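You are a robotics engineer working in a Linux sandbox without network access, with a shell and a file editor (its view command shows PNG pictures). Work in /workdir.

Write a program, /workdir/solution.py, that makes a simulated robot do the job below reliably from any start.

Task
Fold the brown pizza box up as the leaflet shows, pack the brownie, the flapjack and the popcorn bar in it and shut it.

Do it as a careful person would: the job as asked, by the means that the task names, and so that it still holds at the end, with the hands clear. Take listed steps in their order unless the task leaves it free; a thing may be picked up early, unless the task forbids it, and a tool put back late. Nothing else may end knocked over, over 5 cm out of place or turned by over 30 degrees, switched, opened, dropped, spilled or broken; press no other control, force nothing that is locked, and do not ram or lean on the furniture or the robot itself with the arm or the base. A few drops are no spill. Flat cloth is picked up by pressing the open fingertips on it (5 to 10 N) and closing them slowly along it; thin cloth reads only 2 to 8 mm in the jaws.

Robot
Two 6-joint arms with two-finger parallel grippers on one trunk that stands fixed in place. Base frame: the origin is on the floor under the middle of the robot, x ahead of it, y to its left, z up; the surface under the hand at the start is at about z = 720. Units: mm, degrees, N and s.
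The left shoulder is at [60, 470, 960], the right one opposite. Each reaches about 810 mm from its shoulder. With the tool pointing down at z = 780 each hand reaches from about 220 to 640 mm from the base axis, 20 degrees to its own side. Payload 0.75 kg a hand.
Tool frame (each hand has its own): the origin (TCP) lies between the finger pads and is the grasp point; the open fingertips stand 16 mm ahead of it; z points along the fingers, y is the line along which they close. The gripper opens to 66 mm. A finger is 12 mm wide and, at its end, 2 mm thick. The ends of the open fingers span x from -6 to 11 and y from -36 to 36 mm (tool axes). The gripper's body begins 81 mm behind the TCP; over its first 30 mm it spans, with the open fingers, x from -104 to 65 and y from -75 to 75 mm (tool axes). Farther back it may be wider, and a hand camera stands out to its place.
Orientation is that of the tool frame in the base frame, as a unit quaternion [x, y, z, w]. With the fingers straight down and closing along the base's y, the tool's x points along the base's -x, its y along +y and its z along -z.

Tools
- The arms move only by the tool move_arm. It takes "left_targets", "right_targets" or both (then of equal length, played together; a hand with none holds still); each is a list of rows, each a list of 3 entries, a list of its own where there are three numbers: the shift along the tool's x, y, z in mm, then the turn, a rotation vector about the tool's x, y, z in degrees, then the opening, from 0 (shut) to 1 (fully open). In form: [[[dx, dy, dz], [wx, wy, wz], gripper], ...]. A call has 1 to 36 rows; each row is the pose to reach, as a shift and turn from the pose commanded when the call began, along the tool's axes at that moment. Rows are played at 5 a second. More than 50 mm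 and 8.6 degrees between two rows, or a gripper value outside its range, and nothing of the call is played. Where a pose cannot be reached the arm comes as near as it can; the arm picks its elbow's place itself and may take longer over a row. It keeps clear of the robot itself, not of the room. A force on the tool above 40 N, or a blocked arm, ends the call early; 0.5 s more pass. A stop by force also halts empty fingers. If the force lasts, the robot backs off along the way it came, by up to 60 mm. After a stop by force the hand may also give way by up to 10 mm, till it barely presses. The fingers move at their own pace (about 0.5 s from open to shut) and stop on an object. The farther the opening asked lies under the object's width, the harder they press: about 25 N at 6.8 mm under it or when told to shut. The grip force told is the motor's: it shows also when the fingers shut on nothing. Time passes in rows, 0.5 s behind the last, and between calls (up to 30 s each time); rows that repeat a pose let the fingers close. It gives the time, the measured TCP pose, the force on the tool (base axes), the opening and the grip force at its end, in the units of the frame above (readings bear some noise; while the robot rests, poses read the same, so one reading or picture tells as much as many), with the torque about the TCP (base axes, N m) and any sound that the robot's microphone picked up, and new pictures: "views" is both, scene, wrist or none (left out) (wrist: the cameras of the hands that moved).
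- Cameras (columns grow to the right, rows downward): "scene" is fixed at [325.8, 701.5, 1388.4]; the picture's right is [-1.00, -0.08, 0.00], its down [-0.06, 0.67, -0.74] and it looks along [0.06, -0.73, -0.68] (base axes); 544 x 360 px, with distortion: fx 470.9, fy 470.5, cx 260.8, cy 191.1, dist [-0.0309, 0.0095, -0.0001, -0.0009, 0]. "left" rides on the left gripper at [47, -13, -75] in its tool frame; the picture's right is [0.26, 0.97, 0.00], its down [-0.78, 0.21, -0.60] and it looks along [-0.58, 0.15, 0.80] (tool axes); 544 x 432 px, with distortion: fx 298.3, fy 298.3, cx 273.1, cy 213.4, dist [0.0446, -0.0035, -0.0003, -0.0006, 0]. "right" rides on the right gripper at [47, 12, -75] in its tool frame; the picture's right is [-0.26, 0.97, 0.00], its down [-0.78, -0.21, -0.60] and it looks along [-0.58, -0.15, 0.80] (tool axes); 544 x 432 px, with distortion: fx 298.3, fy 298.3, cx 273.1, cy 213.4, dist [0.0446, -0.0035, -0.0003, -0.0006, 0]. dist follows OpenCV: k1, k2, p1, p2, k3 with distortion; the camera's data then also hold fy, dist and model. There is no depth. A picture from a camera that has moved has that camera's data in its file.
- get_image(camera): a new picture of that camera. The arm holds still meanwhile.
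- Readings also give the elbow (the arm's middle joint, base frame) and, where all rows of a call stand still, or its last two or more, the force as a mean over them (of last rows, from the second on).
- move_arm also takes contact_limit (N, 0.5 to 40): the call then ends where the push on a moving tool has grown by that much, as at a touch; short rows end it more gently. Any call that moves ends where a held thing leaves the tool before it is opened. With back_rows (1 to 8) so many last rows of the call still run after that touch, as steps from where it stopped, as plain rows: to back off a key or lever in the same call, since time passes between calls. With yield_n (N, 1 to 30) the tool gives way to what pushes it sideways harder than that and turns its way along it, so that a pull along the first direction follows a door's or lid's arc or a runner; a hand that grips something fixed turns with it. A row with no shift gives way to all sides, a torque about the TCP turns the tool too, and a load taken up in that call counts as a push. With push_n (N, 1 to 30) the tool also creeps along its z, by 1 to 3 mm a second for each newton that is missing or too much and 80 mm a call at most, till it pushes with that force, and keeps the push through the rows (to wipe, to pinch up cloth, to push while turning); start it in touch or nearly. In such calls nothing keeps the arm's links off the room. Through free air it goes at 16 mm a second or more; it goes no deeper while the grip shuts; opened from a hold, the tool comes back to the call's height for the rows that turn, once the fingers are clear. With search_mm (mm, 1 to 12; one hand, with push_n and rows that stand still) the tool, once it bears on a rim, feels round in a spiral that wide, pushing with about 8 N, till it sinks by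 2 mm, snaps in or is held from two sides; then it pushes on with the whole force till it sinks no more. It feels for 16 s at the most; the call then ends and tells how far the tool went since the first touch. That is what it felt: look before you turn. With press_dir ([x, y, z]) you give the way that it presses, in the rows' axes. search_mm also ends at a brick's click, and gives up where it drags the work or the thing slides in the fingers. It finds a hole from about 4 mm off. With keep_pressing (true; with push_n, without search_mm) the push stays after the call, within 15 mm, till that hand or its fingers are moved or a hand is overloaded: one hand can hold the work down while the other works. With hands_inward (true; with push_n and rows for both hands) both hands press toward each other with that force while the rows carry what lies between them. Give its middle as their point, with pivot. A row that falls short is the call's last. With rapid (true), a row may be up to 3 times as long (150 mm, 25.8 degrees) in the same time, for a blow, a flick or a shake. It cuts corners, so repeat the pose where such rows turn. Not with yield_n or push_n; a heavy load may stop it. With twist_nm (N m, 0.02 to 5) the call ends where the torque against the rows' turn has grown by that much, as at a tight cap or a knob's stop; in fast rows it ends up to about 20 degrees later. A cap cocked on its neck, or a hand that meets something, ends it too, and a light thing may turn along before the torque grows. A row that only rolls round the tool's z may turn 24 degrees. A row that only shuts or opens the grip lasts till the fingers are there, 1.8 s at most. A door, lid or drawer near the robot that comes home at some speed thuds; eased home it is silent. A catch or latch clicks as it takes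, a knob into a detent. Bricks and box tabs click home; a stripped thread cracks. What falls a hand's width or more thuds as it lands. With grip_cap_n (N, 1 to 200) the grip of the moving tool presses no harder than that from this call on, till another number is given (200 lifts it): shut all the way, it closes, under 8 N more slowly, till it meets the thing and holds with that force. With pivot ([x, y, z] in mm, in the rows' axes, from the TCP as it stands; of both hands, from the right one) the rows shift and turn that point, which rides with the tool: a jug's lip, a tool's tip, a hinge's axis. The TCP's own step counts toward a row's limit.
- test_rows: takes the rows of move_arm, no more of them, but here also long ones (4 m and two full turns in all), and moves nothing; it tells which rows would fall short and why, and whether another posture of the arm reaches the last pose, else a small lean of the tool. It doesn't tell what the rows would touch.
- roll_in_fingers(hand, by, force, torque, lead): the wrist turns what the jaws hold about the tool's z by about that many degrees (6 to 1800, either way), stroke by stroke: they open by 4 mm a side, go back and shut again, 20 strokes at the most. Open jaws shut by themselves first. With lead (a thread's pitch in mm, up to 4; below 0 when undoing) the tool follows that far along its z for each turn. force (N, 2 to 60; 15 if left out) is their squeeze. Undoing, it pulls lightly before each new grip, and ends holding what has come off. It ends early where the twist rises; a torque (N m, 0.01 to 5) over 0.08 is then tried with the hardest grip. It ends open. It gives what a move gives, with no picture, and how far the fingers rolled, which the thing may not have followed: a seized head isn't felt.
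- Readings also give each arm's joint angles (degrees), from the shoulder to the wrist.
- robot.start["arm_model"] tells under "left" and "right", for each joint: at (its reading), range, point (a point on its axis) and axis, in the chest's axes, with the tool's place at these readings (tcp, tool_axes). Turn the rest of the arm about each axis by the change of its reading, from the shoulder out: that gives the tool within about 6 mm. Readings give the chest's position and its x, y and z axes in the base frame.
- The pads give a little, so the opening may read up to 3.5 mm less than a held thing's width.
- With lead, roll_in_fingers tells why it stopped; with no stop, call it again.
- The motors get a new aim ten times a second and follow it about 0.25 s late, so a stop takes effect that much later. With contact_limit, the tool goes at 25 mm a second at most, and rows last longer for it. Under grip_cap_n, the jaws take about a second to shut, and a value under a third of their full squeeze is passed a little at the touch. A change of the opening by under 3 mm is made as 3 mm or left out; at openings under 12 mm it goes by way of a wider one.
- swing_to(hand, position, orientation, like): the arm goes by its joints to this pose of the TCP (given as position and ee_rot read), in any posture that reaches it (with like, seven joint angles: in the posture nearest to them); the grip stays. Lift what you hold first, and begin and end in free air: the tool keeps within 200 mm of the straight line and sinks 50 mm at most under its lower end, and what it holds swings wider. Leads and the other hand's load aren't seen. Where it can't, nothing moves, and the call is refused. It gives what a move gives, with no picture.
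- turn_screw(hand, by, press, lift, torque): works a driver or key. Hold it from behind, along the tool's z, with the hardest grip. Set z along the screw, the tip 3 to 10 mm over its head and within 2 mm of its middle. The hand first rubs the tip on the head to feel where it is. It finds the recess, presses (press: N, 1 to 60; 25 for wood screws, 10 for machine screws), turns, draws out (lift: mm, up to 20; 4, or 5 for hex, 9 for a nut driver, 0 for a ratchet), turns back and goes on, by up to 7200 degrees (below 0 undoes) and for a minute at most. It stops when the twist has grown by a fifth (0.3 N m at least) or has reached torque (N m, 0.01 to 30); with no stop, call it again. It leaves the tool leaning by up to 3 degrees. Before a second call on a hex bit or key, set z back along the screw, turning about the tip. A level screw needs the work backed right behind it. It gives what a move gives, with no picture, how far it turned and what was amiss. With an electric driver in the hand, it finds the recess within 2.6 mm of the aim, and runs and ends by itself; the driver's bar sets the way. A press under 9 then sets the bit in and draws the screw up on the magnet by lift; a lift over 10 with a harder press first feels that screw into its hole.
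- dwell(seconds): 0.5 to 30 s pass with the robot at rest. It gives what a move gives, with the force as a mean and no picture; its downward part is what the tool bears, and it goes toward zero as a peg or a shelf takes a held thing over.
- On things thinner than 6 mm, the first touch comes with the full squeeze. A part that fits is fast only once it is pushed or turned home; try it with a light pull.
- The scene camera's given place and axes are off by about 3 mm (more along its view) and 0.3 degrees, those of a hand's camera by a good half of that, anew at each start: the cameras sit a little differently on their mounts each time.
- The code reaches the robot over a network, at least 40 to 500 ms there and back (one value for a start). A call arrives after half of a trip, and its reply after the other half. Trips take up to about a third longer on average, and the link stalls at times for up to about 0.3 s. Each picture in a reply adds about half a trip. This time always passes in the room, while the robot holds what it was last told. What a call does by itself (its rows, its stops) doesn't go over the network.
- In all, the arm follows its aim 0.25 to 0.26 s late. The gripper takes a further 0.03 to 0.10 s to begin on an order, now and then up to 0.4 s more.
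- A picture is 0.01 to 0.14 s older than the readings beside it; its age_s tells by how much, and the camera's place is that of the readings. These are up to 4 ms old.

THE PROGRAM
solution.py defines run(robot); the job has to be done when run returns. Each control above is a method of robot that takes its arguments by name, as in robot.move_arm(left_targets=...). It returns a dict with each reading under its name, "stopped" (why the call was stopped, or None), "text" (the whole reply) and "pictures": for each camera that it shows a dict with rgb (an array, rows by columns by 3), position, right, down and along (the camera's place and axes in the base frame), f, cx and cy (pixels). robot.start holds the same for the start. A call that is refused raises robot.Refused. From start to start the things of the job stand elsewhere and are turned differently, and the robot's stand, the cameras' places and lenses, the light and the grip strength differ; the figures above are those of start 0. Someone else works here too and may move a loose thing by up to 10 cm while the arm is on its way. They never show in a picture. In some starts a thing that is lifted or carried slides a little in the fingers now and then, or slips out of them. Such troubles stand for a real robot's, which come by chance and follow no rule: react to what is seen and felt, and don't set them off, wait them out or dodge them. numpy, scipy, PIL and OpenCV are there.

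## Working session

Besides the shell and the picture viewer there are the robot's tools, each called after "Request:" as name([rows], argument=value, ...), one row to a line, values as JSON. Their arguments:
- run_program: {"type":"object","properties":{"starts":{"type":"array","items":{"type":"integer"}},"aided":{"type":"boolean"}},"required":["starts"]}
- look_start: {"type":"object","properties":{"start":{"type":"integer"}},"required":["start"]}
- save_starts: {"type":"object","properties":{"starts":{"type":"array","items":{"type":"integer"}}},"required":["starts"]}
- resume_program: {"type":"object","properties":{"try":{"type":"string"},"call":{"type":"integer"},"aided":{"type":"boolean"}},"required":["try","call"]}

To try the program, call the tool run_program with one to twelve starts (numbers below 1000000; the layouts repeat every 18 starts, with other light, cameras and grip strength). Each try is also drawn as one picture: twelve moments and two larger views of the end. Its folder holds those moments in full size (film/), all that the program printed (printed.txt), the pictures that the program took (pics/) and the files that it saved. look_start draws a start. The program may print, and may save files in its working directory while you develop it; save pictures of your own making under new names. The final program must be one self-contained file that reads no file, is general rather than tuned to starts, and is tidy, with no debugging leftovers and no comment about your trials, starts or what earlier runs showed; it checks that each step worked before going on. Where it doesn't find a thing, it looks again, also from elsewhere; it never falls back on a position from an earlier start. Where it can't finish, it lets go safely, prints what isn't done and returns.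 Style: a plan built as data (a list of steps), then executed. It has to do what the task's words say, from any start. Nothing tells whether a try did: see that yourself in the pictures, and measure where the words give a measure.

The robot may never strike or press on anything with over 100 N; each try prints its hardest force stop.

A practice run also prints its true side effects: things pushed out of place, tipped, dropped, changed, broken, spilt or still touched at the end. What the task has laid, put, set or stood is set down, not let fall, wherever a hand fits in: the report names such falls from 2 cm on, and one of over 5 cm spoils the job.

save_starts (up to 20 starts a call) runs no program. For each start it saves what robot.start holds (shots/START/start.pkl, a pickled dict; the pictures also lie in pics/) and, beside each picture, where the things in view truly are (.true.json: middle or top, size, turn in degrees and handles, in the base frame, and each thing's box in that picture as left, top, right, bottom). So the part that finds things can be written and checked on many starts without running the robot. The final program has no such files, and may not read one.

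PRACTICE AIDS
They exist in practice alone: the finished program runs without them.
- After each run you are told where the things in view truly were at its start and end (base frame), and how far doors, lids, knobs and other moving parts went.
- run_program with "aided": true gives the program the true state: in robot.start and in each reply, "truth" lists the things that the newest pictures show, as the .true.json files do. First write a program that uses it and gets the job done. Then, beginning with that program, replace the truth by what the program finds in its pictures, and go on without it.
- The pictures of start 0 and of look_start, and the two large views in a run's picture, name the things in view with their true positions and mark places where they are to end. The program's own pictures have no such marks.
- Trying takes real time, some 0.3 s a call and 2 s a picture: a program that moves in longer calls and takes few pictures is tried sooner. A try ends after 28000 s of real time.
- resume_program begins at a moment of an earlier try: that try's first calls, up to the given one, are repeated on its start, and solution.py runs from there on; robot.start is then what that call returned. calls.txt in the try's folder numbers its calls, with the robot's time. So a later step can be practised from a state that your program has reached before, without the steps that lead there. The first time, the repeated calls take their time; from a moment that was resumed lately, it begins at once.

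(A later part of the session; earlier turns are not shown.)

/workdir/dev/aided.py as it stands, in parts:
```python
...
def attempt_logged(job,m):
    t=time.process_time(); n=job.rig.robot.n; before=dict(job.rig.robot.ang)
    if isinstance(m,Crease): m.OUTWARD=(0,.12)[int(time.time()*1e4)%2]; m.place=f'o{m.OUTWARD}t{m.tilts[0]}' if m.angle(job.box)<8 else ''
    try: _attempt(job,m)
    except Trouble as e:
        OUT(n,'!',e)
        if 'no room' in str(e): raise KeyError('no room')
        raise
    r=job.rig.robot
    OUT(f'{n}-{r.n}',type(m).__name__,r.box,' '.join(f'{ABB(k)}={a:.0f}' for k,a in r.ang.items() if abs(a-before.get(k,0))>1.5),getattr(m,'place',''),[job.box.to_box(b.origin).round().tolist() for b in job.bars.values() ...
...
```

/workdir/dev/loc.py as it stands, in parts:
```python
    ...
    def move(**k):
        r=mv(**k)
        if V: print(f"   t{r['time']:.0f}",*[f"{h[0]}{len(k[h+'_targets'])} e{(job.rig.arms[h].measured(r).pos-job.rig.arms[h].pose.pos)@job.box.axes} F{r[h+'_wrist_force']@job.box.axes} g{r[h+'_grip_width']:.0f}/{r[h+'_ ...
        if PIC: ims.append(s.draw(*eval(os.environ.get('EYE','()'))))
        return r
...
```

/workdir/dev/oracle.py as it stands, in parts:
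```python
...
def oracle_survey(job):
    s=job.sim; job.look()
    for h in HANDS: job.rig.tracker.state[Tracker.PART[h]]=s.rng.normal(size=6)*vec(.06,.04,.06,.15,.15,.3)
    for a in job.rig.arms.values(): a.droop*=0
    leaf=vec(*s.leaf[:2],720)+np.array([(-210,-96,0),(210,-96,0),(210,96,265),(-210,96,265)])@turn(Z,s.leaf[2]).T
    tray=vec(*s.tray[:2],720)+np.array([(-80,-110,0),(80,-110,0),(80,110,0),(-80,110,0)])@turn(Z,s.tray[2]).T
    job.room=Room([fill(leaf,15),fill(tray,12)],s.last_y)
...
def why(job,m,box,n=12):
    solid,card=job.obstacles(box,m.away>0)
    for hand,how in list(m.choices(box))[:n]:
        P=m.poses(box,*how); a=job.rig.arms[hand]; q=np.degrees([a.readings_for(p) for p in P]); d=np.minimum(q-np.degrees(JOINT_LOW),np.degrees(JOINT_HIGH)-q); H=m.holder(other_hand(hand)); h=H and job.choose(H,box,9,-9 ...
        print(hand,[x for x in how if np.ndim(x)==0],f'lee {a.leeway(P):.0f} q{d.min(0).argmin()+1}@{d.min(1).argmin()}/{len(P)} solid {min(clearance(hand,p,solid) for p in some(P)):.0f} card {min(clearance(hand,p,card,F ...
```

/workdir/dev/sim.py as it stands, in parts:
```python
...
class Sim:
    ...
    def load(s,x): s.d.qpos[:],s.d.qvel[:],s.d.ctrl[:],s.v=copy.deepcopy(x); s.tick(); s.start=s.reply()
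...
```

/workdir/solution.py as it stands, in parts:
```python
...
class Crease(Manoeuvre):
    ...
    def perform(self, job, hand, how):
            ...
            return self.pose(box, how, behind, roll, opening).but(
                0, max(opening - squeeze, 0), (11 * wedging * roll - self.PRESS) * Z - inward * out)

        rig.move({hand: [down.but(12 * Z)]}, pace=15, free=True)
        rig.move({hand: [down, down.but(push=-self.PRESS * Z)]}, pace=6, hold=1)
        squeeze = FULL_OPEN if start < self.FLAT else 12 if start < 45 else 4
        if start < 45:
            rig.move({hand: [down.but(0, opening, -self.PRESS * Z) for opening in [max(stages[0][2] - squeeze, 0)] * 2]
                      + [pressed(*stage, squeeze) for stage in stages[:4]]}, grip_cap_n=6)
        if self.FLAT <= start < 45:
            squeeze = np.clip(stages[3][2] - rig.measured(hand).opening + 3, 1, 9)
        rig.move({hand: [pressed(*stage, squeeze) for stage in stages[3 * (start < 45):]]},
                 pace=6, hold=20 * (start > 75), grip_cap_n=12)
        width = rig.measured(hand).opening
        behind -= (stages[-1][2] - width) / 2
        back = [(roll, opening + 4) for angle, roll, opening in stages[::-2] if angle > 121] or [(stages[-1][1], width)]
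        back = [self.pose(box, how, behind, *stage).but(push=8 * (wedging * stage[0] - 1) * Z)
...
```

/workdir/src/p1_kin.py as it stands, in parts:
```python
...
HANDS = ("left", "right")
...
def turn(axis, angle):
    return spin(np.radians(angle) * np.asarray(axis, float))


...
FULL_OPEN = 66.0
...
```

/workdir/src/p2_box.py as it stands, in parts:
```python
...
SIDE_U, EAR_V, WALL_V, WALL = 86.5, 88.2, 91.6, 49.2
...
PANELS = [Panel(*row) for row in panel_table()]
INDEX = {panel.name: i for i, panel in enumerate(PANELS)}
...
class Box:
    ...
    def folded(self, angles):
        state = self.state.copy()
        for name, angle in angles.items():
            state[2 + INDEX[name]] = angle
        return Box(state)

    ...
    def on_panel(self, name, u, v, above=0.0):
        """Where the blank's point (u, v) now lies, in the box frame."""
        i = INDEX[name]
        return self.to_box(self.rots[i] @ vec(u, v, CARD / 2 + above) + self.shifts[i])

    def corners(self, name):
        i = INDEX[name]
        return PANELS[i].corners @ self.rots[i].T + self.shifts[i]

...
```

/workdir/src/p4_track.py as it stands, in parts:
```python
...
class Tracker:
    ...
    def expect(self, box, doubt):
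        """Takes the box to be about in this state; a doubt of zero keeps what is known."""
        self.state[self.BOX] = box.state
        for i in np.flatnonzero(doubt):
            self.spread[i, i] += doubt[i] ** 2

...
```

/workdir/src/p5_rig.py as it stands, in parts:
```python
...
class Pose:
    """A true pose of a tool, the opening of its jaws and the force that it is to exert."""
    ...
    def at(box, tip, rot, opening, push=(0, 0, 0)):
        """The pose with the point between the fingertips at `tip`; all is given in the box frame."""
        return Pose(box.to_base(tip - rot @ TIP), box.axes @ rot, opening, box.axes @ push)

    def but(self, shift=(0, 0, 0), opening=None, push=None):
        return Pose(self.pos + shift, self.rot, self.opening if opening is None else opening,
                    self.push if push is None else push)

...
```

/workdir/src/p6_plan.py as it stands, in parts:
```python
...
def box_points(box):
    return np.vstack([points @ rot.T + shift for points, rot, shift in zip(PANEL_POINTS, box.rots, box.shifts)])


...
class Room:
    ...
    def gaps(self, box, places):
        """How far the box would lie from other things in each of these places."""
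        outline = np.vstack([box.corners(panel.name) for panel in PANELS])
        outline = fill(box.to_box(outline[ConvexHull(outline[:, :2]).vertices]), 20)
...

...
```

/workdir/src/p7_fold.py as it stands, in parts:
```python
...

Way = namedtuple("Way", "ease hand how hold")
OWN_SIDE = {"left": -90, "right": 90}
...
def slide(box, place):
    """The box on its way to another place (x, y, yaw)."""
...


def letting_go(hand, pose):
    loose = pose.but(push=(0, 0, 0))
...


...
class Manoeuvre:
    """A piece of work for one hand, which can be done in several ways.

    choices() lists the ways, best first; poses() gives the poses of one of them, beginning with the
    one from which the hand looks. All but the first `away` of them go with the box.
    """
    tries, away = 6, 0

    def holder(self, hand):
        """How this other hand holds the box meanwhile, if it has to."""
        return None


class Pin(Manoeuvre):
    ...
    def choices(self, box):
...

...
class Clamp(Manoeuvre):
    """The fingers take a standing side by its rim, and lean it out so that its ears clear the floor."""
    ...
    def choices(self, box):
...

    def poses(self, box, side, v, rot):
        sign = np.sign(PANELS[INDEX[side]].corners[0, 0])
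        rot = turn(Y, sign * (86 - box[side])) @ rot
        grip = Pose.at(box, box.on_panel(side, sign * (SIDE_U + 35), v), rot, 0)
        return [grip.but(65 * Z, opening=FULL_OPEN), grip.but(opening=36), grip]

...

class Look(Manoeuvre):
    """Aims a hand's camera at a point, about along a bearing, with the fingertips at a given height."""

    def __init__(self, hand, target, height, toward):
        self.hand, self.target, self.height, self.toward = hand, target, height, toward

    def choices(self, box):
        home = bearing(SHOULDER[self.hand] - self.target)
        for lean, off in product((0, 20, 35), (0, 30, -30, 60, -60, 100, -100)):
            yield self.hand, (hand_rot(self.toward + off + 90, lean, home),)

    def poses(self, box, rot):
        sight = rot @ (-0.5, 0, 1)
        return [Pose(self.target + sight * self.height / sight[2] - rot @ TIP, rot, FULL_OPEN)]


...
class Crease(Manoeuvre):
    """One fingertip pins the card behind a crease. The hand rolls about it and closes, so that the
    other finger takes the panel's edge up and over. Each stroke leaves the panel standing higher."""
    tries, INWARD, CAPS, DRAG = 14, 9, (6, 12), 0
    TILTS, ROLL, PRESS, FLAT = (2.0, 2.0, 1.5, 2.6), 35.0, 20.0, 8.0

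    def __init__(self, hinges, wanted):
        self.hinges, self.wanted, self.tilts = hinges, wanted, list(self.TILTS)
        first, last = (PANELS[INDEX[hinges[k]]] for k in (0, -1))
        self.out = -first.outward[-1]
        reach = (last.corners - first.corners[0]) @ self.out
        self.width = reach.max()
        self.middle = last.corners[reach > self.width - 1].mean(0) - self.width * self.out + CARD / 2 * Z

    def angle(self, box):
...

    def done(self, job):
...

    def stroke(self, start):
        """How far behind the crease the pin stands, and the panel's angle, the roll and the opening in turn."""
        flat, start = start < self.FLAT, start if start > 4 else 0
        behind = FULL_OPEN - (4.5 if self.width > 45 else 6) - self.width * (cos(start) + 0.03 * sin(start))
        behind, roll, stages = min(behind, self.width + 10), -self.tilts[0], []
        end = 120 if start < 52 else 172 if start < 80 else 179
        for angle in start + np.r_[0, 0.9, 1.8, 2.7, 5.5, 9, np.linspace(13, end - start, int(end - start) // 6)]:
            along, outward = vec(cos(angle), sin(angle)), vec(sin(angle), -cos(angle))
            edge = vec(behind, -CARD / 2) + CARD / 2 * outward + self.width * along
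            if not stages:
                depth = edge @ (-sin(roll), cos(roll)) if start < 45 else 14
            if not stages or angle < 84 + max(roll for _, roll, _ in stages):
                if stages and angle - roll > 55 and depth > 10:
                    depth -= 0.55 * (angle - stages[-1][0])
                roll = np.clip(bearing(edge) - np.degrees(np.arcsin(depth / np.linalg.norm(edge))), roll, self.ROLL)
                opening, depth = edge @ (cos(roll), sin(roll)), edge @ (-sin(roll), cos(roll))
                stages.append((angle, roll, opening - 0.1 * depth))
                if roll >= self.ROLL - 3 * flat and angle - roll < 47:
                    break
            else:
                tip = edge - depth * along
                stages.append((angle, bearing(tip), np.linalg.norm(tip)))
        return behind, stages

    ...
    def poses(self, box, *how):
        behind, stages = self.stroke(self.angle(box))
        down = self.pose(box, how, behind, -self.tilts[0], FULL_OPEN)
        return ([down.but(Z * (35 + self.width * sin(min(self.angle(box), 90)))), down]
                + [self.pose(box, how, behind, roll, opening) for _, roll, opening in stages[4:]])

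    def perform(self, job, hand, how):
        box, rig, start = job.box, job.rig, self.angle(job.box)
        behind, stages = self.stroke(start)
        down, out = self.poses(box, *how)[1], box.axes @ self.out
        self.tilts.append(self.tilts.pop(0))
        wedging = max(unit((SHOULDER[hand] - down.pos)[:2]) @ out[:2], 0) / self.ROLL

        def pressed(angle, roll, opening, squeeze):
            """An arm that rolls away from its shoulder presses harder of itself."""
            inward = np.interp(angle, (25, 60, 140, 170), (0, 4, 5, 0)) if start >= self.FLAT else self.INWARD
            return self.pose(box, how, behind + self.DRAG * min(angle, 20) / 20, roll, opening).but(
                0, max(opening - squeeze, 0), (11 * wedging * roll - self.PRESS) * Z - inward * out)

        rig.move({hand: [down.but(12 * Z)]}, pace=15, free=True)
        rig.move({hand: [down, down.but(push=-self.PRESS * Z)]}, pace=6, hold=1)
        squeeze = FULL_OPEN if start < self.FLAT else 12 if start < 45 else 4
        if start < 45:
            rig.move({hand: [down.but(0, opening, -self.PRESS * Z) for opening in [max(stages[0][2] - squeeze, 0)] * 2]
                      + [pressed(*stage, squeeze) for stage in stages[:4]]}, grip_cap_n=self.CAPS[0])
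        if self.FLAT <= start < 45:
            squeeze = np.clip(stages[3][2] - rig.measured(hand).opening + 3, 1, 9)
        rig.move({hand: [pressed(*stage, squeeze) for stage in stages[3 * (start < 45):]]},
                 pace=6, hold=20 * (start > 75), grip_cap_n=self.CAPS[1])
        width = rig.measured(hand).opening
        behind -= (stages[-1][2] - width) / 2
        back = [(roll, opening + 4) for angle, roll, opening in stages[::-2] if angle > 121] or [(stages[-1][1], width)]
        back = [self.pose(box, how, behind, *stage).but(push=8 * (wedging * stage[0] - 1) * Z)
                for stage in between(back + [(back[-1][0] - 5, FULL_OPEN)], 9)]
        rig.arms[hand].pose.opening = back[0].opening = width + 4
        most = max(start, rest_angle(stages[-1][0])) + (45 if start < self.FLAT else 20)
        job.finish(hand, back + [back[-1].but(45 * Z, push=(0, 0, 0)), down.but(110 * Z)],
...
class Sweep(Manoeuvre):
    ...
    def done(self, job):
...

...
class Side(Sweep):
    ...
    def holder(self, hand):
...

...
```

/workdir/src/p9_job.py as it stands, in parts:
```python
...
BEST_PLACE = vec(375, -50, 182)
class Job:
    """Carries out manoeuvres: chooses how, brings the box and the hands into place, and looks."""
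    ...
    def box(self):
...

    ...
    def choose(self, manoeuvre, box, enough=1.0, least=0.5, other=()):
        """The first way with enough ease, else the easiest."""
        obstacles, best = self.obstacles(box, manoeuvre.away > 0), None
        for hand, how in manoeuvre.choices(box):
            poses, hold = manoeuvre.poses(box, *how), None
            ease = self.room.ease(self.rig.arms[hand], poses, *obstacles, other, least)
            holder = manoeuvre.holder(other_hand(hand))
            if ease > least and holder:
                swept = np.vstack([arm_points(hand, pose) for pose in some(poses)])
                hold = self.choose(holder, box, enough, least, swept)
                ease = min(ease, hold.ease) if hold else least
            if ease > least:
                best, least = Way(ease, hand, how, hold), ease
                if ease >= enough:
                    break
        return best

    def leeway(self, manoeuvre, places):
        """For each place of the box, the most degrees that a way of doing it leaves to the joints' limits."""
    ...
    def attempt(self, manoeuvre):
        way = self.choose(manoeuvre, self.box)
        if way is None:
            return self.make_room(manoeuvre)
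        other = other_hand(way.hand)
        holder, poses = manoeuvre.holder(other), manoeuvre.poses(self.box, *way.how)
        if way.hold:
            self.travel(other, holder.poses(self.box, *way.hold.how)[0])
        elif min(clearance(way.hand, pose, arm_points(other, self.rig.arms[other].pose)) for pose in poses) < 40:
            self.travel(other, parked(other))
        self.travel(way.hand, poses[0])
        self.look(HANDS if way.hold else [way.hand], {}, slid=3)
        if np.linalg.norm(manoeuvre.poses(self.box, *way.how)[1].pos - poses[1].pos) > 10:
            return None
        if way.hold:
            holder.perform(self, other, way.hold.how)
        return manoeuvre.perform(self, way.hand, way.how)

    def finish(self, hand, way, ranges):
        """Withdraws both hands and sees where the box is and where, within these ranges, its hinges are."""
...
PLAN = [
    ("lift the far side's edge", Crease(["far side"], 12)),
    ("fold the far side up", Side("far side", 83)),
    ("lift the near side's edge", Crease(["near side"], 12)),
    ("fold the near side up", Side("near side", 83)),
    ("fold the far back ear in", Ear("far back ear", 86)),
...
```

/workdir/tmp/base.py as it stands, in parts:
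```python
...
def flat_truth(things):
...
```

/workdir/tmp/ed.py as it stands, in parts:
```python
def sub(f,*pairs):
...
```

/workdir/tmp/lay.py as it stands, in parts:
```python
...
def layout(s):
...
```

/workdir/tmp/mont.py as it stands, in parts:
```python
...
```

```bash
cd /workdir && cat tmp/l.sh tmp/o.sh tmp/ed.py; cat dev/hook.py dev/tail.py; ls runs/024_start3 runs/024_start3/*/ | head -30; d=$(dirname $(find runs/024_start3 -name log.txt)); grep -n -B7 -m1 "does not reach" $d/log.txt | cut -c1-220
```

```text
# compact log: l.sh RUN FROMCALL TOCALL [drop-regex]
awk -v a=$2 -v b=$3 '$1+0>=a && $1+0<=b && $4!="get" && $4!="swi"' runs/$1/log.txt | sed -E "s/(${4:-zzz})=[-0-9]* ?//g; s/TRUE \[[^]]*\] [0-9.]* //; s/ s[0-9]+ mov / /; s/ t[0-9]+ / /; s/'stops so far[^']*',? ?//; s/!! \[\]//; s/the force on the tool.*/FORCE/; s/\. / /g; s/\.\]/]/g; s/\[ +/[/g; s/ T-?[0-9.]+//; s/ t0 / /; s/ +/ /g" | cut -c1-170
# compact out.txt:  o.sh RUN
for d in runs/$1*; do echo; echo "== $d $(date -r $d/log.txt +%H:%M)"; cat $d/out.txt | sed 's/Crease//; s/\. */ /g; s/a move was cut short (stopped in//; s/(the readings.*//; s/; the commanded.*//; s/the force on the tool passed its limit//; s/-[0-9]* \([A-Za-z]*\) \[[^]]*\]/ \1/; s/at call [0-9]* //' | tr '\n' '|' | sed 's/STEP/\n/g; s/  */ /g'; done; echo
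def sub(f,*pairs):
    s=open(f).read()
    for a,b in pairs:
        if isinstance(a,tuple):
            assert s.count(a[0])==1,(f,a[0],s.count(a[0]))
            i=s.index(a[0]); j=s.index(a[1],i) if a[1] else len(s); s=s[:i]+b+s[j:]
        else:
            assert s.count(a)==1,(f,a,s.count(a)); s=s.replace(a,b)
    open(f,'w').write(s)

# ---- development recorder
import pickle, time, copy, traceback
np.set_printoptions(precision=1, suppress=True, linewidth=200)
def LOG(*a):
    with open('log.txt','a') as f: print(*a,file=f)
SH={'front wall':'front','wall top':'top','inner wall':'inner','back wall':'back','lid':'lid','lid flap':'flap','right side':'near side','right front ear':'near front ear','right back ear':'near back ear','right lid wing':'near wing','left side':'far side','left front ear':'far front ear','left back ear':'far back ear','left lid wing':'far wing'}
def ABB(n): return ''.join(w[0] for w in n.split()).upper() if ' ' in n else n
class Rec:
    tag=''; watch=None
    def __init__(s,robot):
        s.r=robot; s.start=robot.start; s.Refused=robot.Refused; s.n=0; s.rig=None; s.ang={}; s.box=None; s.things={}; s.last_full=0; s.note('start',robot.start,{})
    def note(s,name,r,k):
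        o=''
        if 'left_position' in r: s.last_full=s.n
        for t in r.get('pictures') and r.get('truth') or []: s.things[t['name']]=t
        if r.get('pictures') and r.get('truth'):
            T={t['name'][16:]:t for t in r['truth'] if t['name'].startswith('brown p')}
            if '' in T: o=f"TRUE {T['']['centre']} {T['']['yaw']%360} t{T['']['tilt']} "; s.box=vec(*T['']['centre'][:2],T['']['yaw']%360)
            for n,t in T.items():
                if n in SH: s.ang[SH[n]]=t['now']
            o+=' '.join(f"{ABB(SH[n])}={t['now']:.0f}" for n,t in T.items() if n in SH and abs(t['now'])>.6)
        e=''; want={}
        for h in HANDS:
            if h+'_targets' in k and s.rig:
                a=s.rig.arms[h]; B=s.rig.tracker.box.axes; want[h]=(a.command,a.joints,a.sense,a.droop.copy(),a.pose.push)
                m=a.measured(r); tz=vec(*[min((m.pos+m.rot@vec(x,sg*m.opening/2,z))[2]-720 for x,z in((-1.6,16.3),(8,16.9))) for sg in(-1,1)])
                if tz.max()<8: e+=f"z{tz} "
                e+=f"{h[0]}{len(k[h+'_targets'])}: e{(a.measured(r).pos-a.pose.pos)@B} F{(vec(*r[h+'_wrist_force'])@B).round()} T{(vec(*r[h+'_torque'])@m.rot)[0]:.2f} g{r[h+'_grip_width']}/{r[h+'_gripper_force']} "
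        extra=[l for l in r.get('text','').split('\n') if l and not l.startswith(('left_','right_','chest','time','left joints','right joints','taken','stops so'))]
        LOG(s.n,f"t{r.get('time',0):.0f}",Rec.tag,name[:3],e,o,('!! '+str(extra)[:200]) if r.get('stopped') or extra else '')
        d=dict(r,tag=Rec.tag,n=s.n,want=want,pictures={c:dict(p,rgb=None) for c,p in r.get('pictures',{}).items()},track=(s.rig.tracker.state.copy(),s.rig.tracker.spread.astype('f4'),s.rig.tracker.mounts) if s.rig else None)
        with open('log.pkl','ab') as f: pickle.dump(d,f)
        for c,p in r.get('pictures',{}).items(): cv2.imwrite(f'{c}_{s.n:03d}_{Rec.tag.replace(" ","")}.jpg',p['rgb'][...,::-1],[1,98,cv2.IMWRITE_JPEG_SAMPLING_FACTOR,cv2.IMWRITE_JPEG_SAMPLING_FACTOR_444])
    def __getattr__(s,name):
        def call(**k):
            if name=='move_arm' and Rec.watch: k['views']=Rec.watch
            r=getattr(s.r,name)(**k); s.n+=1; s.note(name,r,k); return r
        return call
def EST(tr): b=tr.box; return f"EST {b.state[:3]} "+' '.join(f"{ABB(p.name)}={b[p.name]:.0f}" for p in PANELS[1:] if abs(b[p.name])>.6)
_reaches=Arm.reaches
def reaches_logged(self,pose):
    ok=_reaches(self,pose)
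    if not ok: Arm.last_miss=(Rec.tag,self.hand,np.degrees(self.readings_for(pose)))
    return ok
Arm.reaches=reaches_logged

_move=Rig.move; WATCH=None
def move_watched(self,paths,**k):
    global MOST_ROWS
    if WATCH and not k.get('free') and max(map(len,paths.values()))>4: MOST_ROWS,Rec.watch=WATCH
    try: return _move(self,paths,**k)
    finally: MOST_ROWS,Rec.watch=36,None
Rig.move=move_watched
_run=run
def run(robot):
    try: _run(robot)
    except Exception as e: LOG('EXC',traceback.format_exc()[-600:],getattr(Arm,'last_miss','')); print('EXC',str(e)[:80],getattr(Arm,'last_miss',''))
runs/024_start3:
calls.txt
film
film.png
left_000_.jpg
left_004_survey.jpg
left_012_survey.jpg
left_014_survey.jpg
left_016_survey.jpg
left_056_s1.jpg
left_067_s1.jpg
left_089_s3.jpg
left_099_s3.jpg
left_104_s4.jpg
left_111_s4.jpg
left_115_s4.jpg
left_122_s4.jpg
left_126_s4.jpg
left_133_s4.jpg
left_137_s4.jpg
left_144_s4.jpg
left_148_s4.jpg
left_155_s4.jpg
left_159_s4.jpg
left_166_s4.jpg
log.pkl
log.txt
looks.pkl
out.txt
pics
140-== STEP 4 at call 101 t280
141-102 t284 s4 mov l10: e[-2.3 -0.7  1.9] F[13. -8.  1.] T0.12 g66.0/0.0   
142-103 t286 s4 mov r8: e[1.1 0.4 0.4] F[12.  8.  2.] T-0.07 g66.0/0.0   
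143-104 t0 s4 get  TRUE [410.0, -84.0, 721.0] 175.0 t0 FBE=-29 FFE=-29 FS=90 NS=87 
144-105 t0 s4 get  TRUE [410.0, -84.0, 721.0] 175.0 t0 FBE=-29 FFE=-29 FS=90 NS=87 
145-      EST [407.6 -88.  175.3] NS=87 NFE=-13 NBE=-13 FS=91 FFE=-29 FBE=-28 sup 0.82/131
146-106 t289 s4 mov l5: e[-1.3 -2.3  1.1] F[11. -8.  4.] T-0.05 g35.5/0.1   
147:== 101 ! the left arm does not reach
```

```bash
cd /workdir && cat src/p1_kin.py; cat dev/lock.py | head -20
```

```text
"""Folds the pizza box, packs the three bars and shuts the lid.

Lengths are in mm, forces in N; angles are in degrees, joint angles in radians.
"""
from collections import namedtuple
from itertools import product

import cv2
import numpy as np
from scipy.linalg import block_diag
from scipy.spatial import ConvexHull, cKDTree
from scipy.spatial.transform import Rotation

TABLE_Z = 720.0
HANDS = ("left", "right")


# ---------------------------------------------------------------- geometry

def vec(*values):
    return np.array(values, float)


def unit(v):
    return v / np.maximum(np.linalg.norm(v, axis=-1, keepdims=True), 1e-9)


def sin(angle):
    return np.sin(np.radians(angle))


def cos(angle):
    return np.cos(np.radians(angle))


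def bearing(v):
    return np.degrees(np.arctan2(v[1], v[0]))


def spin(rotvec):
    """Rotation matrix of a rotation vector in radians."""
    return cv2.Rodrigues(np.asarray(rotvec, float))[0]


def turn(axis, angle):
    return spin(np.radians(angle) * np.asarray(axis, float))


def rotvec(matrix):
    return Rotation.from_matrix(matrix).as_rotvec()


X, Y, Z = np.eye(3)


# -------------------------------------------------------------- kinematics

SHOULDER = {"left": vec(60, 470, 960), "right": vec(60, -470, 960)}
UPPER_ARM, FOREARM, HAND_LENGTH = vec(59.55, 0, 300), 300.0, 199.75
JOINT_SIGNS = {"left": vec(-1, 1, 1, -1, 1, -1), "right": np.ones(6)}
JOINT_LOW = np.radians([-170, -98, 24, -170, 8, -171])
JOINT_HIGH = np.radians([170, 68, 168, 170, 122, 171])
FULL_OPEN = 66.0


def chain(hand, q):
    """Tool position and rotation, and a point and an axis for each joint."""
    waist = spin(Z * q[0])
    fore = waist @ spin(Y * (q[1] + q[2]))
    rolled = fore @ spin(Z * q[3])
    rot = rolled @ spin(Y * q[4]) @ spin(Z * q[5])
    shoulder = SHOULDER[hand]
    elbow = shoulder + waist @ spin(Y * q[1]) @ UPPER_ARM
    wrist = elbow + FOREARM * fore[:, 2]
    points = np.array([shoulder, shoulder, elbow, wrist, wrist, wrist])
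    axes = np.array([Z, waist[:, 1], waist[:, 1], fore[:, 2], rolled[:, 1], rot[:, 2]])
    return wrist + HAND_LENGTH * rot[:, 2], rot, points, axes


def forward(hand, q):
    return chain(hand, q)[:2]


def jacobian(hand, q, point=(0, 0, 0)):
    pos, rot, points, axes = chain(hand, q)
    return np.vstack([np.cross(axes, pos + rot @ point - points).T, axes.T])


def inverse(hand, pos, rot):
    """Joint angles, with the elbow up, for one pose or many; a pose beyond reach gives a stretched arm."""
    x, y, z = (pos - HAND_LENGTH * rot[..., 2] - SHOULDER[hand]).T
    upper, crank = np.linalg.norm(UPPER_ARM), np.arctan2(UPPER_ARM[0], UPPER_ARM[2])
    bend = np.arccos(np.clip((x * x + y * y + z * z - upper ** 2 - FOREARM ** 2) / (2 * upper * FOREARM), -1, 1))
    waist = np.arctan2(y, x)
    pitch = np.arctan2(np.hypot(x, y), z) + bend - np.arctan2(FOREARM * np.sin(bend), upper + FOREARM * np.cos(bend))
    ahead, left, up = np.moveaxis(rot, (-2, -1), (0, 1))
    ahead, left = np.cos(waist) * ahead + np.sin(waist) * left, np.cos(waist) * left - np.sin(waist) * ahead
    under, along = np.cos(pitch) * ahead - np.sin(pitch) * up, np.sin(pitch) * ahead + np.cos(pitch) * up
    return vec(waist, pitch - bend - crank, bend + crank, np.arctan2(left[2], under[2]),
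               np.arccos(np.clip(along[2], -1, 1)), np.arctan2(along[1], -along[0])).T


def within_limits(q):
    return bool(np.all(q >= JOINT_LOW) and np.all(q <= JOINT_HIGH))


def read_joints(reply, hand):
    """The joint readings, sharpened with the finer reading of the tool's pose."""
    q = np.radians(np.delete(reply[hand + "_joint angles"], 2)) * JOINT_SIGNS[hand]
    pos, rot = forward(hand, q)
    read_rot = Rotation.from_quat(reply[hand + "_ee_rot"]).as_matrix()
    noise = np.repeat([0.1, 7e-4], 3)
    error = np.r_[reply[hand + "_position"] - pos, rotvec(read_rot @ rot.T)] / noise
    jac = jacobian(hand, q) / noise[:, None]
    return q + np.linalg.solve(jac.T @ jac + np.eye(6) / 6e-4 ** 2, jac.T @ error)


import sys; ARG=sys.argv[1:]
exec(open('/workdir/dev/sim.py').read()); exec(open('/workdir/dev/oracle.py').read()); np.set_printoptions(precision=0)
exec(os.environ.get('X',''))
def put(s,place,ang,mu):
    a=s.m.joint('box').qposadr[0]; y=np.radians(place[2]); s.d.qpos[a:a+7]=[place[0]/1e3,place[1]/1e3,.72,np.cos(y/2),0,0,np.sin(y/2)]
    for n,x in ang.items(): i=INDEX[n]-1; s.v['rest'][i]=x; s.d.qpos[s.adr[i]]=np.radians(x)
    for p in PANELS: s.m.geom(p.name).friction[0]=mu
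    s.wait(.3); s.start=s.reply()
def cons(s):
    b=s.box(); f=np.zeros(6); o={}
    for i,c in enumerate(s.d.contact):
        n=[s.m.geom(x).name for x in c.geom]
        if any(x in('front','top','inner') or x[:4]=='left' for x in n):
            mujoco.mj_contactForce(s.m,s.d,i,f); k='/'.join(n).replace('left finger','f').replace('front ear','E'); F=f[:3]@c.frame.reshape(3,3)@b.axes
            if f[0]>.05: o[k]=b.to_box(c.pos*1000)[1:],F[1:]+(o[k][1] if k in o else 0)
    return [f'{k}@{p[0]:.0f},{p[1]:.0f}:F{F[0]:.1f},{F[1]:.1f}' for k,(p,F) in o.items()]
def one(a):
    S_,E,mu,seed=a; s=Sim(9+18*seed); g=s.rng; s.last_y=-520
    f=[(2,10,4),(3,5,9),(1,14,6),(4,8,8)][seed%4]
    put(s,BEST_PLACE+g.normal(size=3)*(5,10,2)+(-15,-40,0),{'far side':S_+g.normal()*1.5,'near side':S_+g.normal()*1.5,'far back ear':92,'near back ear':92,'far front ear':E+g.normal()*3,'near front ear':E+g.normal()*3,**dict(zip(Lock.HINGES,f))},mu)
```

```bash
cd /workdir && cat > /tmp/e.py <<'EOF'
exec(open('tmp/ed.py').read())
sub('src/p7_fold.py',
(('    def poses(self, box, side, v, rot):\n        sign','class Look('),'''    def grip(self, box, side, v, rot):
        sign = np.sign(PANELS[INDEX[side]].corners[0, 0])
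        return Pose.at(box, box.on_panel(side, sign * (SIDE_U + 35), v), turn(Y, sign * (86 - box[side])) @ rot, 0)

    def poses(self, box, side, *how):
        grip, leaning = self.grip(box, side, *how), box.folded({side: min(box[side], self.LEANING)})
        return [grip.but(65 * Z, opening=FULL_OPEN), grip.but(opening=36), grip, grip.but(push=-10 * Z),
                self.grip(leaning, side, *how).but(push=-10 * Z)]

    def perform(self, job, hand, how):
        _, around, *way = self.poses(job.box, *how)
        job.rig.move({hand: [around]}, pace=15, free=True)
        job.rig.move({hand: way}, pace=12)


class Carry(Clamp):
    """Slides the box over the table by a standing side."""

    def __init__(self, sides, place):
        super().__init__(HANDS[::-1], sides)
        self.place = place

    def poses(self, box, *how):
        return super().poses(box, *how)[:3] + [self.grip(stage, *how).but(Z) for stage in slide(box, self.place)]

    def perform(self, job, hand, how):
        super().perform(job, hand, how)
        job.rig.tracker.expect(slide(job.box, self.place)[-1], [0])
        job.finish(hand, letting_go(hand, job.rig.arms[hand].pose), {})


'''),
('''    tries, INWARD, CAPS, DRAG = 14, 9, (6, 12), 0
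    TILTS, ROLL, PRESS, FLAT = (2.0, 2.0, 1.5, 2.6), 35.0, 20.0, 8.0
''','''    Knack = namedtuple("Knack", "tilt inward grip")
    KNACKS = (Knack(2.0, 7, 6), Knack(1.5, 6, 7.5), Knack(2.4, 7, 7.5), Knack(1.6, 8, 6))
    tries, ROLL, PRESS, FLAT = 20, 35.0, 20.0, 8.0
'''),
('self.tilts = hinges, wanted, list(self.TILTS)','self.knacks = hinges, wanted, list(self.KNACKS)'),
('min(behind, self.width + 10), -self.tilts[0], []','min(behind, self.width + 10), -self.knacks[0].tilt, []'),
('behind, -self.tilts[0], FULL_OPEN)','behind, -self.knacks[0].tilt, FULL_OPEN)'),
('''        self.tilts.append(self.tilts.pop(0))
''','''        knack = self.knacks.pop(0)
        self.knacks.append(knack)
'''),
('else self.INWARD','else knack.inward'),
('behind + self.DRAG * min(angle, 20) / 20,','behind,'),
('grip_cap_n=self.CAPS[0]','grip_cap_n=6'),
('grip_cap_n=self.CAPS[1]','grip_cap_n=knack.grip if start < self.FLAT else 12'),
('Way = namedtuple("Way", "ease hand how hold")','Way = namedtuple("Way", "number ease hand how hold")'),
('    tries, away = 6, 0\n','    tries, away, failed = 9, 0, ()\n'),
)
sub('src/p9_job.py',
('''        for hand, how in manoeuvre.choices(box):
            poses, hold =''','''        for number, (hand, how) in enumerate(manoeuvre.choices(box)):
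            if manoeuvre.failed.count(number) > 1:
                continue
            poses, hold ='''),
('Way(ease, hand','Way(number, ease, hand'),
('''        if way.hold:
            holder.perform(self, other, way.hold.how)
        return manoeuvre.perform(self, way.hand, way.how)
''','''        angles, failed = self.box.state[3:], manoeuvre.failed
        manoeuvre.failed += (way.number,)
        if way.hold:
            holder.perform(self, other, way.hold.how)
        manoeuvre.perform(self, way.hand, way.how)
        if max(self.box.state[3:] - angles) > 3:
            manoeuvre.failed = failed
        return None
'''))
sub('dev/aided.py',("    if isinstance(m,Crease): m.OUTWARD=(0,.12)[int(time.time()*1e4)%2]; m.place=f'o{m.OUTWARD}t{m.tilts[0]}' if m.angle(job.box)<8 else ''\n","    if isinstance(m,Crease): m.place='k%d'%m.KNACKS.index(m.knacks[0]) if m.angle(job.box)<8 else ''\n"))
EOF
python3 /tmp/e.py && export OMP_NUM_THREADS=1 && time python3 dev/loc.py 'range(18)' 0 4 | cut -c1-260
```

```text
0: 190s (18) FS=20, FS=82, FS=84, -, NS=18, NS=83
1: 95s (17) FS=20, FS=83, FS=85, !there is no room for it, FAILED 2
2: 70s (8) FS=19, FS=82, !there is no room for it, FAILED 2
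3: 189s (17) FS=20, FS=83, -, NS=19, NS=82, NS=85
4: 242s (24) FS=18, drag[ 352. -179.  194.], FS=82, FS=84, -, NS=19, NS=82, !a move was cut short (force)
5: 243s (23) FS=18 HIT['leaflet/far wing:0'], FS=81, FS=83, -, -, NS=18, NS=83, NS=85
6: 231s (24) FS=19, FS=83, FS=85, -, NS=14, NS=80 NFE=-21 HIT['left rail/near front ear:9'], NS=84
7: 89s (11) FS=18, FS=83, FS=85, !there is no room for it, FAILED 2
8: 216s (20) FS=19, FS=83, FS=85, -, NS=19, NS=83, NS=85
9: 173s (16) FS=20, FS=81, FS=84, NS=18, NS=83
10: 201s (17) FS=20, FS=82, FS=84, NS=17, NS=82, NS=85
11: 184s (16) FS=19, FS=82, FS=84, -, NS=18, NS=83
12: 173s (15) drag[353. -78. 199.], FS=19, FS=82, -, NS=19, NS=83
13: 260s (21) FS=19, FS=82, FS=84, -, NS=19, NS=82, NS=84, -
14: 189s (18) FS=20, FS=82, -, NS=20, NS=82, NS=85
15: 260s (26) FS=19, FS=82, FS=84, -, -, NS=18, NS=82, NS=84
16: 281s (28) drag[ 416. -114.  177.], FS=19, FS=82, FS=84, NS=4, -, NS=19, NS=82, NS=85
17: 167s (21) FS=20, drag[ 337. -214.  197.], FS=81, FS=84, -, NS=19, !there is no room for it, FAILED 3
real	2m53.092s
user	5m35.241s
sys	0m0.244s
```

```bash
cd /workdir && cat > dev/room.py <<'EOF'
import sys; ARG=sys.argv[1:]
exec(open('/workdir/dev/sim.py').read()); exec(open('/workdir/dev/oracle.py').read()); np.set_printoptions(precision=0)
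exec(os.environ.get('X',''))
for st,step in eval(ARG[0]):
    s=Sim(st); s.last_y=box_points(s.box())[:,1].min()-10; s.load(pickle.load(open(f'/tmp/st/{st}_{step}','rb'))); job=Job(s); job.sim=s; oracle_survey(job); m=PLAN[step][1]; m.done(job); box=job.box
    places = BEST_PLACE + np.array(list(product(range(-105, 121, 15), range(-220, 101, 20), range(-24, 25, 6))))
    sides=[x for x in("far side","near side") if box[x]>60]
    l1,l2,g=job.leeway(m,places),job.leeway(Clamp(HANDS,sides),places),job.room.gaps(box,places)
    print(st,step,box.state[:3],'leaf',s.leaf,'tray',s.tray,'gap now',job.room.gaps(box,[box.state[:3]]),'n',(l1>5).sum(),(l2>5).sum(),(g>12).sum(),((l1>5)&(l2>5)&(g>12)).sum())
    ok=places[(l1>5)&(l2>5)&(g>12)]; ok=ok[np.argsort(-ok[:,0],kind='stable')][:int(ARG[1])*3:3]
    for p in ok:
        w=job.choose(m,slide(box,p)[-1],1,-9); c=job.choose(Carry(sides,p),box,1,-9); print('  ',p,round(w.ease,2),w.hand,'carry',round(c.ease,2),'gap',job.room.gaps(box,np.linspace(box.state[:3],p,12)).min().round())
    if len(ok): why(job,m,slide(box,ok[0])[-1],int(ARG[2]))
EOF
export OMP_NUM_THREADS=1; python3 dev/room.py '[(1,2),(2,2),(7,2),(17,3)]' 5 4
```

```text
1 2 [268. -88. 198.] leaf [592. -86. -90.] tray [429. 220.  -7.] gap now [inf] n 2172 2316 260 260
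   [ 375. -190.  176.] 0.01 right carry 3.61 gap 15.0
   [ 375. -130.  176.] 0.03 right carry 3.66 gap 15.0
   [ 360. -190.  176.] 0.0 right carry 4.84 gap 16.0
   [ 360. -170.  176.] 0.0 right carry 4.86 gap 24.0
   [ 360. -150.  176.] 0.0 right carry 5.01 gap 20.0
right [0, 1] lee 22 q5@1/11 solid 0 card 47 table 49 y 272 hold None
right [0, -1] lee 19 q6@1/11 solid 0 card 47 table 49 y 265 hold None
left [0, 1] lee -14 q2@10/11 solid 0 card 47 table 49 y 272 hold None
left [0, -1] lee -14 q2@10/11 solid 0 card 47 table 49 y 265 hold None
2 2 [296. -32. 176.] leaf [608. -31. -90.] tray [385. 369.  69.] gap now [inf] n 2172 2312 516 516
   [ 390. -130.  176.] 1.21 right carry 2.85 gap 17.0
   [390. -70. 176.] 1.21 right carry 2.98 gap 16.0
   [390. -10. 176.] 0.99 right carry 2.13 gap 15.0
   [390.  50. 176.] 1.19 left carry 1.4 gap 15.0
   [ 375. -130.  182.] 0.0 right carry 3.19 gap 19.0
right [0, 1] lee 19 q2@10/11 solid 12 card 47 table 49 y 277 hold None
right [0, -1] lee 17 q6@1/11 solid 11 card 47 table 49 y 270 hold None
left [0, 1] lee -14 q2@10/11 solid 12 card 47 table 49 y 277 hold None
left [0, -1] lee -14 q2@10/11 solid 11 card 47 table 49 y 270 hold None
7 2 [297.  35. 148.] leaf [596. -35. -93.] tray [300. 318. -76.] gap now [2.] n 2172 2315 153 153
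   [375. -50. 170.] 0.4 right carry 4.23 gap 2.0
   [375.  10. 170.] 0.41 left carry 3.08 gap 2.0
   [360. -50. 176.] 0.0 right carry 4.15 gap 2.0
   [360. -30. 176.] 0.0 right carry 3.8 gap 2.0
   [360. -10. 176.] 0.0 right carry 3.4 gap 2.0
right [0, 1] lee 11 q2@10/11 solid 0 card 47 table 49 y 281 hold None
right [0, -1] lee 5 q6@1/11 solid 0 card 47 table 49 y 274 hold None
left [0, 1] lee -15 q2@10/11 solid 0 card 47 table 49 y 281 hold None
left [0, -1] lee -15 q2@10/11 solid 0 card 47 table 49 y 274 hold None
17 3 [ 405. -231.  182.] leaf [ 707. -334.  -86.] tray [451. 122. -47.] gap now [26.] n 1711 2315 496 168
   [ 360. -210.  206.] 0.93 right carry 4.44 gap 5.0
   [ 360. -170.  206.] 1.04 right carry 3.94 gap 1.0
   [ 345. -210.  206.] 1.1 right carry 4.76 gap 8.0
   [ 345. -190.  206.] 1.01 right carry 4.55 gap 3.0
   [ 345. -150.  206.] 1.01 right carry 4.0 gap 2.0
right [np.float64(25.0)] lee 2 q5@1/17 solid 3 card 60 table 75 y 334 hold 0.93
right [np.float64(25.0)] lee 2 q5@1/17 solid 0 card 60 table 76 y 340 hold 0.64
right [np.float64(50.0)] lee 3 q5@1/17 solid 6 card 60 table 75 y 311 hold 0.93
right [np.float64(50.0)] lee 3 q5@1/17 solid 0 card 60 table 76 y 317 hold 0.83
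```

```bash
cd /workdir && cat tmp/lay.py tmp/base.py tmp/v.py; python3 - <<'EOF'
exec(open('/workdir/tmp/lay.py').read())
for i in range(18):
    T=layout(i); print(i,flat_truth(T.values()).round(),[(n[:5],T[n]['centre'][:2],T[n]['yaw']) for n in T if n[:4] in('leaf','smal')],[n for n in T if n[:4] not in('leaf','smal','brow','flap','popc')])
EOF
grep -h "^room" runs/02[1-4]*/log.txt | cut -c1-150 | sort | uniq | head -20
```

```text
exec(open('/workdir/tmp/base.py').read())
import json
def layout(s):
    T={}
    for c in('scene','left','right'):
        for t in json.load(open(f'/workdir/shots/{s}/pics/000_{c}.true.json'))['things']: T[t['name']]=t
    return T
if __name__=='__main__':
    ims=[]
    for s in range(18):
        T=layout(s); b=Box(np.r_[flat_truth(T.values()),np.zeros(14)]); im=np.full((260,330,3),255,'uint8')
        px=lambda p:np.int32([(520-np.asarray(p)[...,1])/4,(1000-np.asarray(p)[...,0])/4]).T
        for p in PANELS: cv2.polylines(im,[px(b.corners(p.name))],True,(0,80,160))
        for n in('leaflet','small baking tray','brownie','flapjack','popcorn bar'):
            if n in T:
                t=T[n]; c=vec(*t['centre'])+(np.array([[1,1,0],[1,-1,0],[-1,-1,0],[-1,1,0]])*t['size']/2)@turn(Z,t['yaw']).T; cv2.polylines(im,[px(c)],True,(0,0,0))
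        for h in HANDS:
            for r in(595,715): cv2.circle(im,px(SHOULDER[h]).tolist(),r//4,(255,180,180))
        cv2.line(im,(0,204),(330,204),(0,0,255)); ims.append(im)
        print(s,b.state[:3].round(),[(n[:4],T[n]['centre'][:2],T[n]['yaw']) for n in T if n[:4] in('leaf','smal')],[n for n in T if n[:4] not in('leaf','smal','brow','flap','popc')])
    mont(ims,'/workdir/tmp/a.png',5,1,list(map(str,range(18))))
import glob,pickle,sys,time
sys.path.insert(0,'/workdir/tmp')
for f in sorted(glob.glob('/workdir/src/p*.py')): exec(compile(open(f).read(),f,'exec'))
from mont import mont
np.set_printoptions(precision=2,suppress=True,linewidth=220)
def loadall(p):
    L=[]
    with open(p,'rb') as f:
        while 1:
            try: L.append(pickle.load(f))
            except EOFError: return L
CEN={'front wall':(0,-116.2),'wall top':(0,-144.2),'right side':(111.1,0),'left side':(-111.1,0),'inner wall':(0,-171.5),'back wall':(0,116.3),'lid':(0,227.4),'':(0,0),'left front ear':(-111,-117.6),'right front ear':(111,-117.6),'left back ear':(-111,115.85),'right back ear':(111,115.85)}
def flat_truth(things):
    T={t['name'][16:]:t for t in things if t['name'].startswith('brown p')}
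    a=np.array([complex(*CEN[k]) for k in CEN if k in T]); b=np.array([complex(*T[k]['centre'][:2]) for k in CEN if k in T])
    yaw=np.angle(((b-b.mean())*np.conj(a-a.mean())).sum()); t=b.mean()-a.mean()*np.exp(1j*yaw); return vec(t.real,t.imag,np.degrees(yaw)%360)
def overlay(tr,v,box=None,sc=1):
    im=cv2.resize((255*(v.rgb[...,::-1]/255)**.75).astype('uint8'),None,fx=sc,fy=sc,interpolation=cv2.INTER_CUBIC); ch,m,px,dark=tr.strokes_in(v,box or tr.box)
    if len(ch):
        for p,c in zip(px,v.peaks(px,dark)): cv2.line(im,*(((p[0,[2,-3]]+.5)*sc-.5)*16).astype(int).tolist(),(0,int(255*c),int(255*(1-c))),1,cv2.LINE_AA,4)
    return im
def rundir(n): return sorted(glob.glob(f'/workdir/runs/{n}*'))[-1]
def withpics(d,r):
    for c,p in r['pictures'].items(): p['rgb']=cv2.imread(glob.glob(f"{d}/{c}_{r['n']:03d}_*.jpg")[0])[...,::-1]
    return r
def tracker_at(r):
    t=Tracker(r['track'][2]); t.state=r['track'][0].copy(); t.spread=r['track'][1].astype(float); return t
import sys,glob,re; sys.path.insert(0,'tmp')
from mont import *
d=sorted(glob.glob('runs/'+sys.argv[1]+'*'))[-1]
f=[x for pat in sys.argv[2].split(',') for x in sorted(glob.glob(d+'/'+pat+'*.jpg'))]
cols=int(sys.argv[3]) if len(sys.argv)>3 else 3; sc=float(sys.argv[4]) if len(sys.argv)>4 else 1
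ims=[(255*(cv2.imread(i)/255)**.75).astype('uint8') for i in f]
if len(sys.argv)>5:
    x0,y0,x1,y1=map(int,sys.argv[5].split(',')); ims=[i[y0:y1,x0:x1] for i in ims]
ims=[cv2.resize(i,None,fx=sc,fy=sc,interpolation=cv2.INTER_CUBIC if sc>1 else cv2.INTER_AREA) for i in ims]
mont(ims,'tmp/a.png',cols,1,[x.split('/')[-1][:-4] for x in f])
0 [ 369. -119.  195.] [('smal', [511.0, 232.0], -121.0)] []
1 [275. -86. 198.] [('smal', [429.0, 220.0], -7.0)] []
2 [298. -31. 176.] [('smal', [385.0, 369.0], 69.0)] []
3 [ 330. -104.  158.] [('smal', [456.0, 265.0], -157.0)] []
4 [ 357. -246.  194.] [('smal', [460.0, 180.0], 160.0)] []
5 [ 291. -183.  200.] [('leaf', [620.0, -257.0], -96.0)] []
6 [306. -83. 207.] [('smal', [325.0, 355.0], 106.0), ('leaf', [609.0, -11.0], -82.0)] []
7 [298.  31. 148.] [('smal', [300.0, 318.0], -76.0), ('leaf', [596.0, -35.0], -93.0)] []
8 [ 327. -141.  154.] [('smal', [354.0, 243.0], -132.0), ('leaf', [632.0, -166.0], -88.0)] []
9 [ 382. -154.  170.] [] []
10 [ 418. -117.  167.] [('smal', [514.0, 310.0], -123.0)] []
11 [345. -84. 170.] [('smal', [449.0, 287.0], -58.0), ('leaf', [704.0, -103.0], -92.0)] []
12 [366. -72. 198.] [('smal', [376.0, 305.0], 40.0)] []
13 [ 370. -101.  181.] [('smal', [452.0, 215.0], 2.0)] []
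14 [ 326. -134.  191.] [('smal', [491.0, 195.0], -34.0)] []
15 [ 306. -102.  187.] [('smal', [436.0, 243.0], -158.0), ('leaf', [649.0, -148.0], -82.0)] []
16 [ 494. -207.  172.] [('smal', [600.0, 161.0], -120.0)] []
17 [ 374. -255.  196.] [('smal', [451.0, 122.0], -47.0), ('leaf', [707.0, -334.0], -86.0)] []
0 [ 369. -119.  195.] [('small', [511.0, 232.0], -121.0)] []
1 [275. -86. 198.] [('small', [429.0, 220.0], -7.0)] []
2 [298. -31. 176.] [('small', [385.0, 369.0], 69.0)] []
3 [ 330. -104.  158.] [('small', [456.0, 265.0], -157.0)] []
4 [ 357. -246.  194.] [('small', [460.0, 180.0], 160.0)] []
5 [ 291. -183.  200.] [('leafl', [620.0, -257.0], -96.0)] []
6 [306. -83. 207.] [('small', [325.0, 355.0], 106.0), ('leafl', [609.0, -11.0], -82.0)] []
7 [298.  31. 148.] [('small', [300.0, 318.0], -76.0), ('leafl', [596.0, -35.0], -93.0)] []
8 [ 327. -141.  154.] [('small', [354.0, 243.0], -132.0), ('leafl', [632.0, -166.0], -88.0)] []
9 [ 382. -154.  170.] [] []
10 [ 418. -117.  167.] [('small', [514.0, 310.0], -123.0)] []
11 [345. -84. 170.] [('small', [449.0, 287.0], -58.0), ('leafl', [704.0, -103.0], -92.0)] []
12 [366. -72. 198.] [('small', [376.0, 305.0], 40.0)] []
13 [ 370. -101.  181.] [('small', [452.0, 215.0], 2.0)] []
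14 [ 326. -134.  191.] [('small', [491.0, 195.0], -34.0)] []
15 [ 306. -102.  187.] [('small', [436.0, 243.0], -158.0), ('leafl', [649.0, -148.0], -82.0)] []
16 [ 494. -207.  172.] [('small', [600.0, 161.0], -120.0)] []
17 [ 374. -255.  196.] [('small', [451.0, 122.0], -47.0), ('leafl', [707.0, -334.0], -86.0)] []
room -426.9745453654882 [('small baking tray', [376.0, 305.0, 723.0], 40.0)]
room -427.3982615873633 [('small baking tray', [376.0, 305.0, 723.0], 40.0)]
room -427.3982615873633 [('small baking tray', [377.0, 305.0, 723.0], 40.0), ('leaflet', [693.0, -146.0, 853.0], -80.0)]
room -427.8107550114454 [('small baking tray', [376.0, 305.0, 723.0], 40.0)]
room -452.7736234092681 [('small baking tray', [449.0, 287.0, 723.0], -58.0), ('leaflet', [704.0, -103.0, 853.0], -92.0)]
room -453.6057091107535 [('small baking tray', [449.0, 287.0, 723.0], -58.0), ('leaflet', [704.0, -103.0, 853.0], -92.0)]
room -458.55812173375875 [('small baking tray', [456.0, 265.0, 723.0], -157.0)]
room -458.86554678993537 [('small baking tray', [456.0, 265.0, 723.0], -157.0)]
room -465.29184432970493 [('small baking tray', [452.0, 215.0, 723.0], 2.0)]
room -471.3717840805522 [('small baking tray', [436.0, 243.0, 723.0], -158.0), ('leaflet', [649.0, -148.0, 853.0], -82.0)]
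room -479.4556604557963 [('small baking tray', [514.0, 310.0, 723.0], -123.0)]
room -479.97843183193845 [('small baking tray', [514.0, 310.0, 723.0], -123.0)]
room -480.91389397372495 [('small baking tray', [511.0, 232.0, 723.0], -121.0)]
room -481.00803307355085 [('small baking tray', [511.0, 232.0, 723.0], -121.0)]
room -481.51611678342334 [('small baking tray', [511.0, 232.0, 723.0], -121.0)]
room -517.0975820207686 [('small baking tray', [428.0, 234.0, 723.0], -89.0)]
room -517.3346359225351 [('small baking tray', [428.0, 234.0, 723.0], -89.0)]
room -517.3601405824627 [('small baking tray', [428.0, 234.0, 723.0], -89.0)]
room -549.8667781833918 [('leaflet', [620.0, -257.0, 853.0], -96.0), ('small baking tray', [380.0, 195.0, 723.0], 133.0)]
```

```bash
cd /workdir && python3 - <<'EOF'
import cv2,glob,numpy as np
ims=[cv2.imread(glob.glob(f'shots/{i}/pics/*scene.png')[0]) for i in (1,2,7,17,5,6)]
cv2.imwrite('tmp/a.png',np.vstack([np.hstack(ims[:3]),np.hstack(ims[3:])]))
EOF
```

```text
(no output)
```

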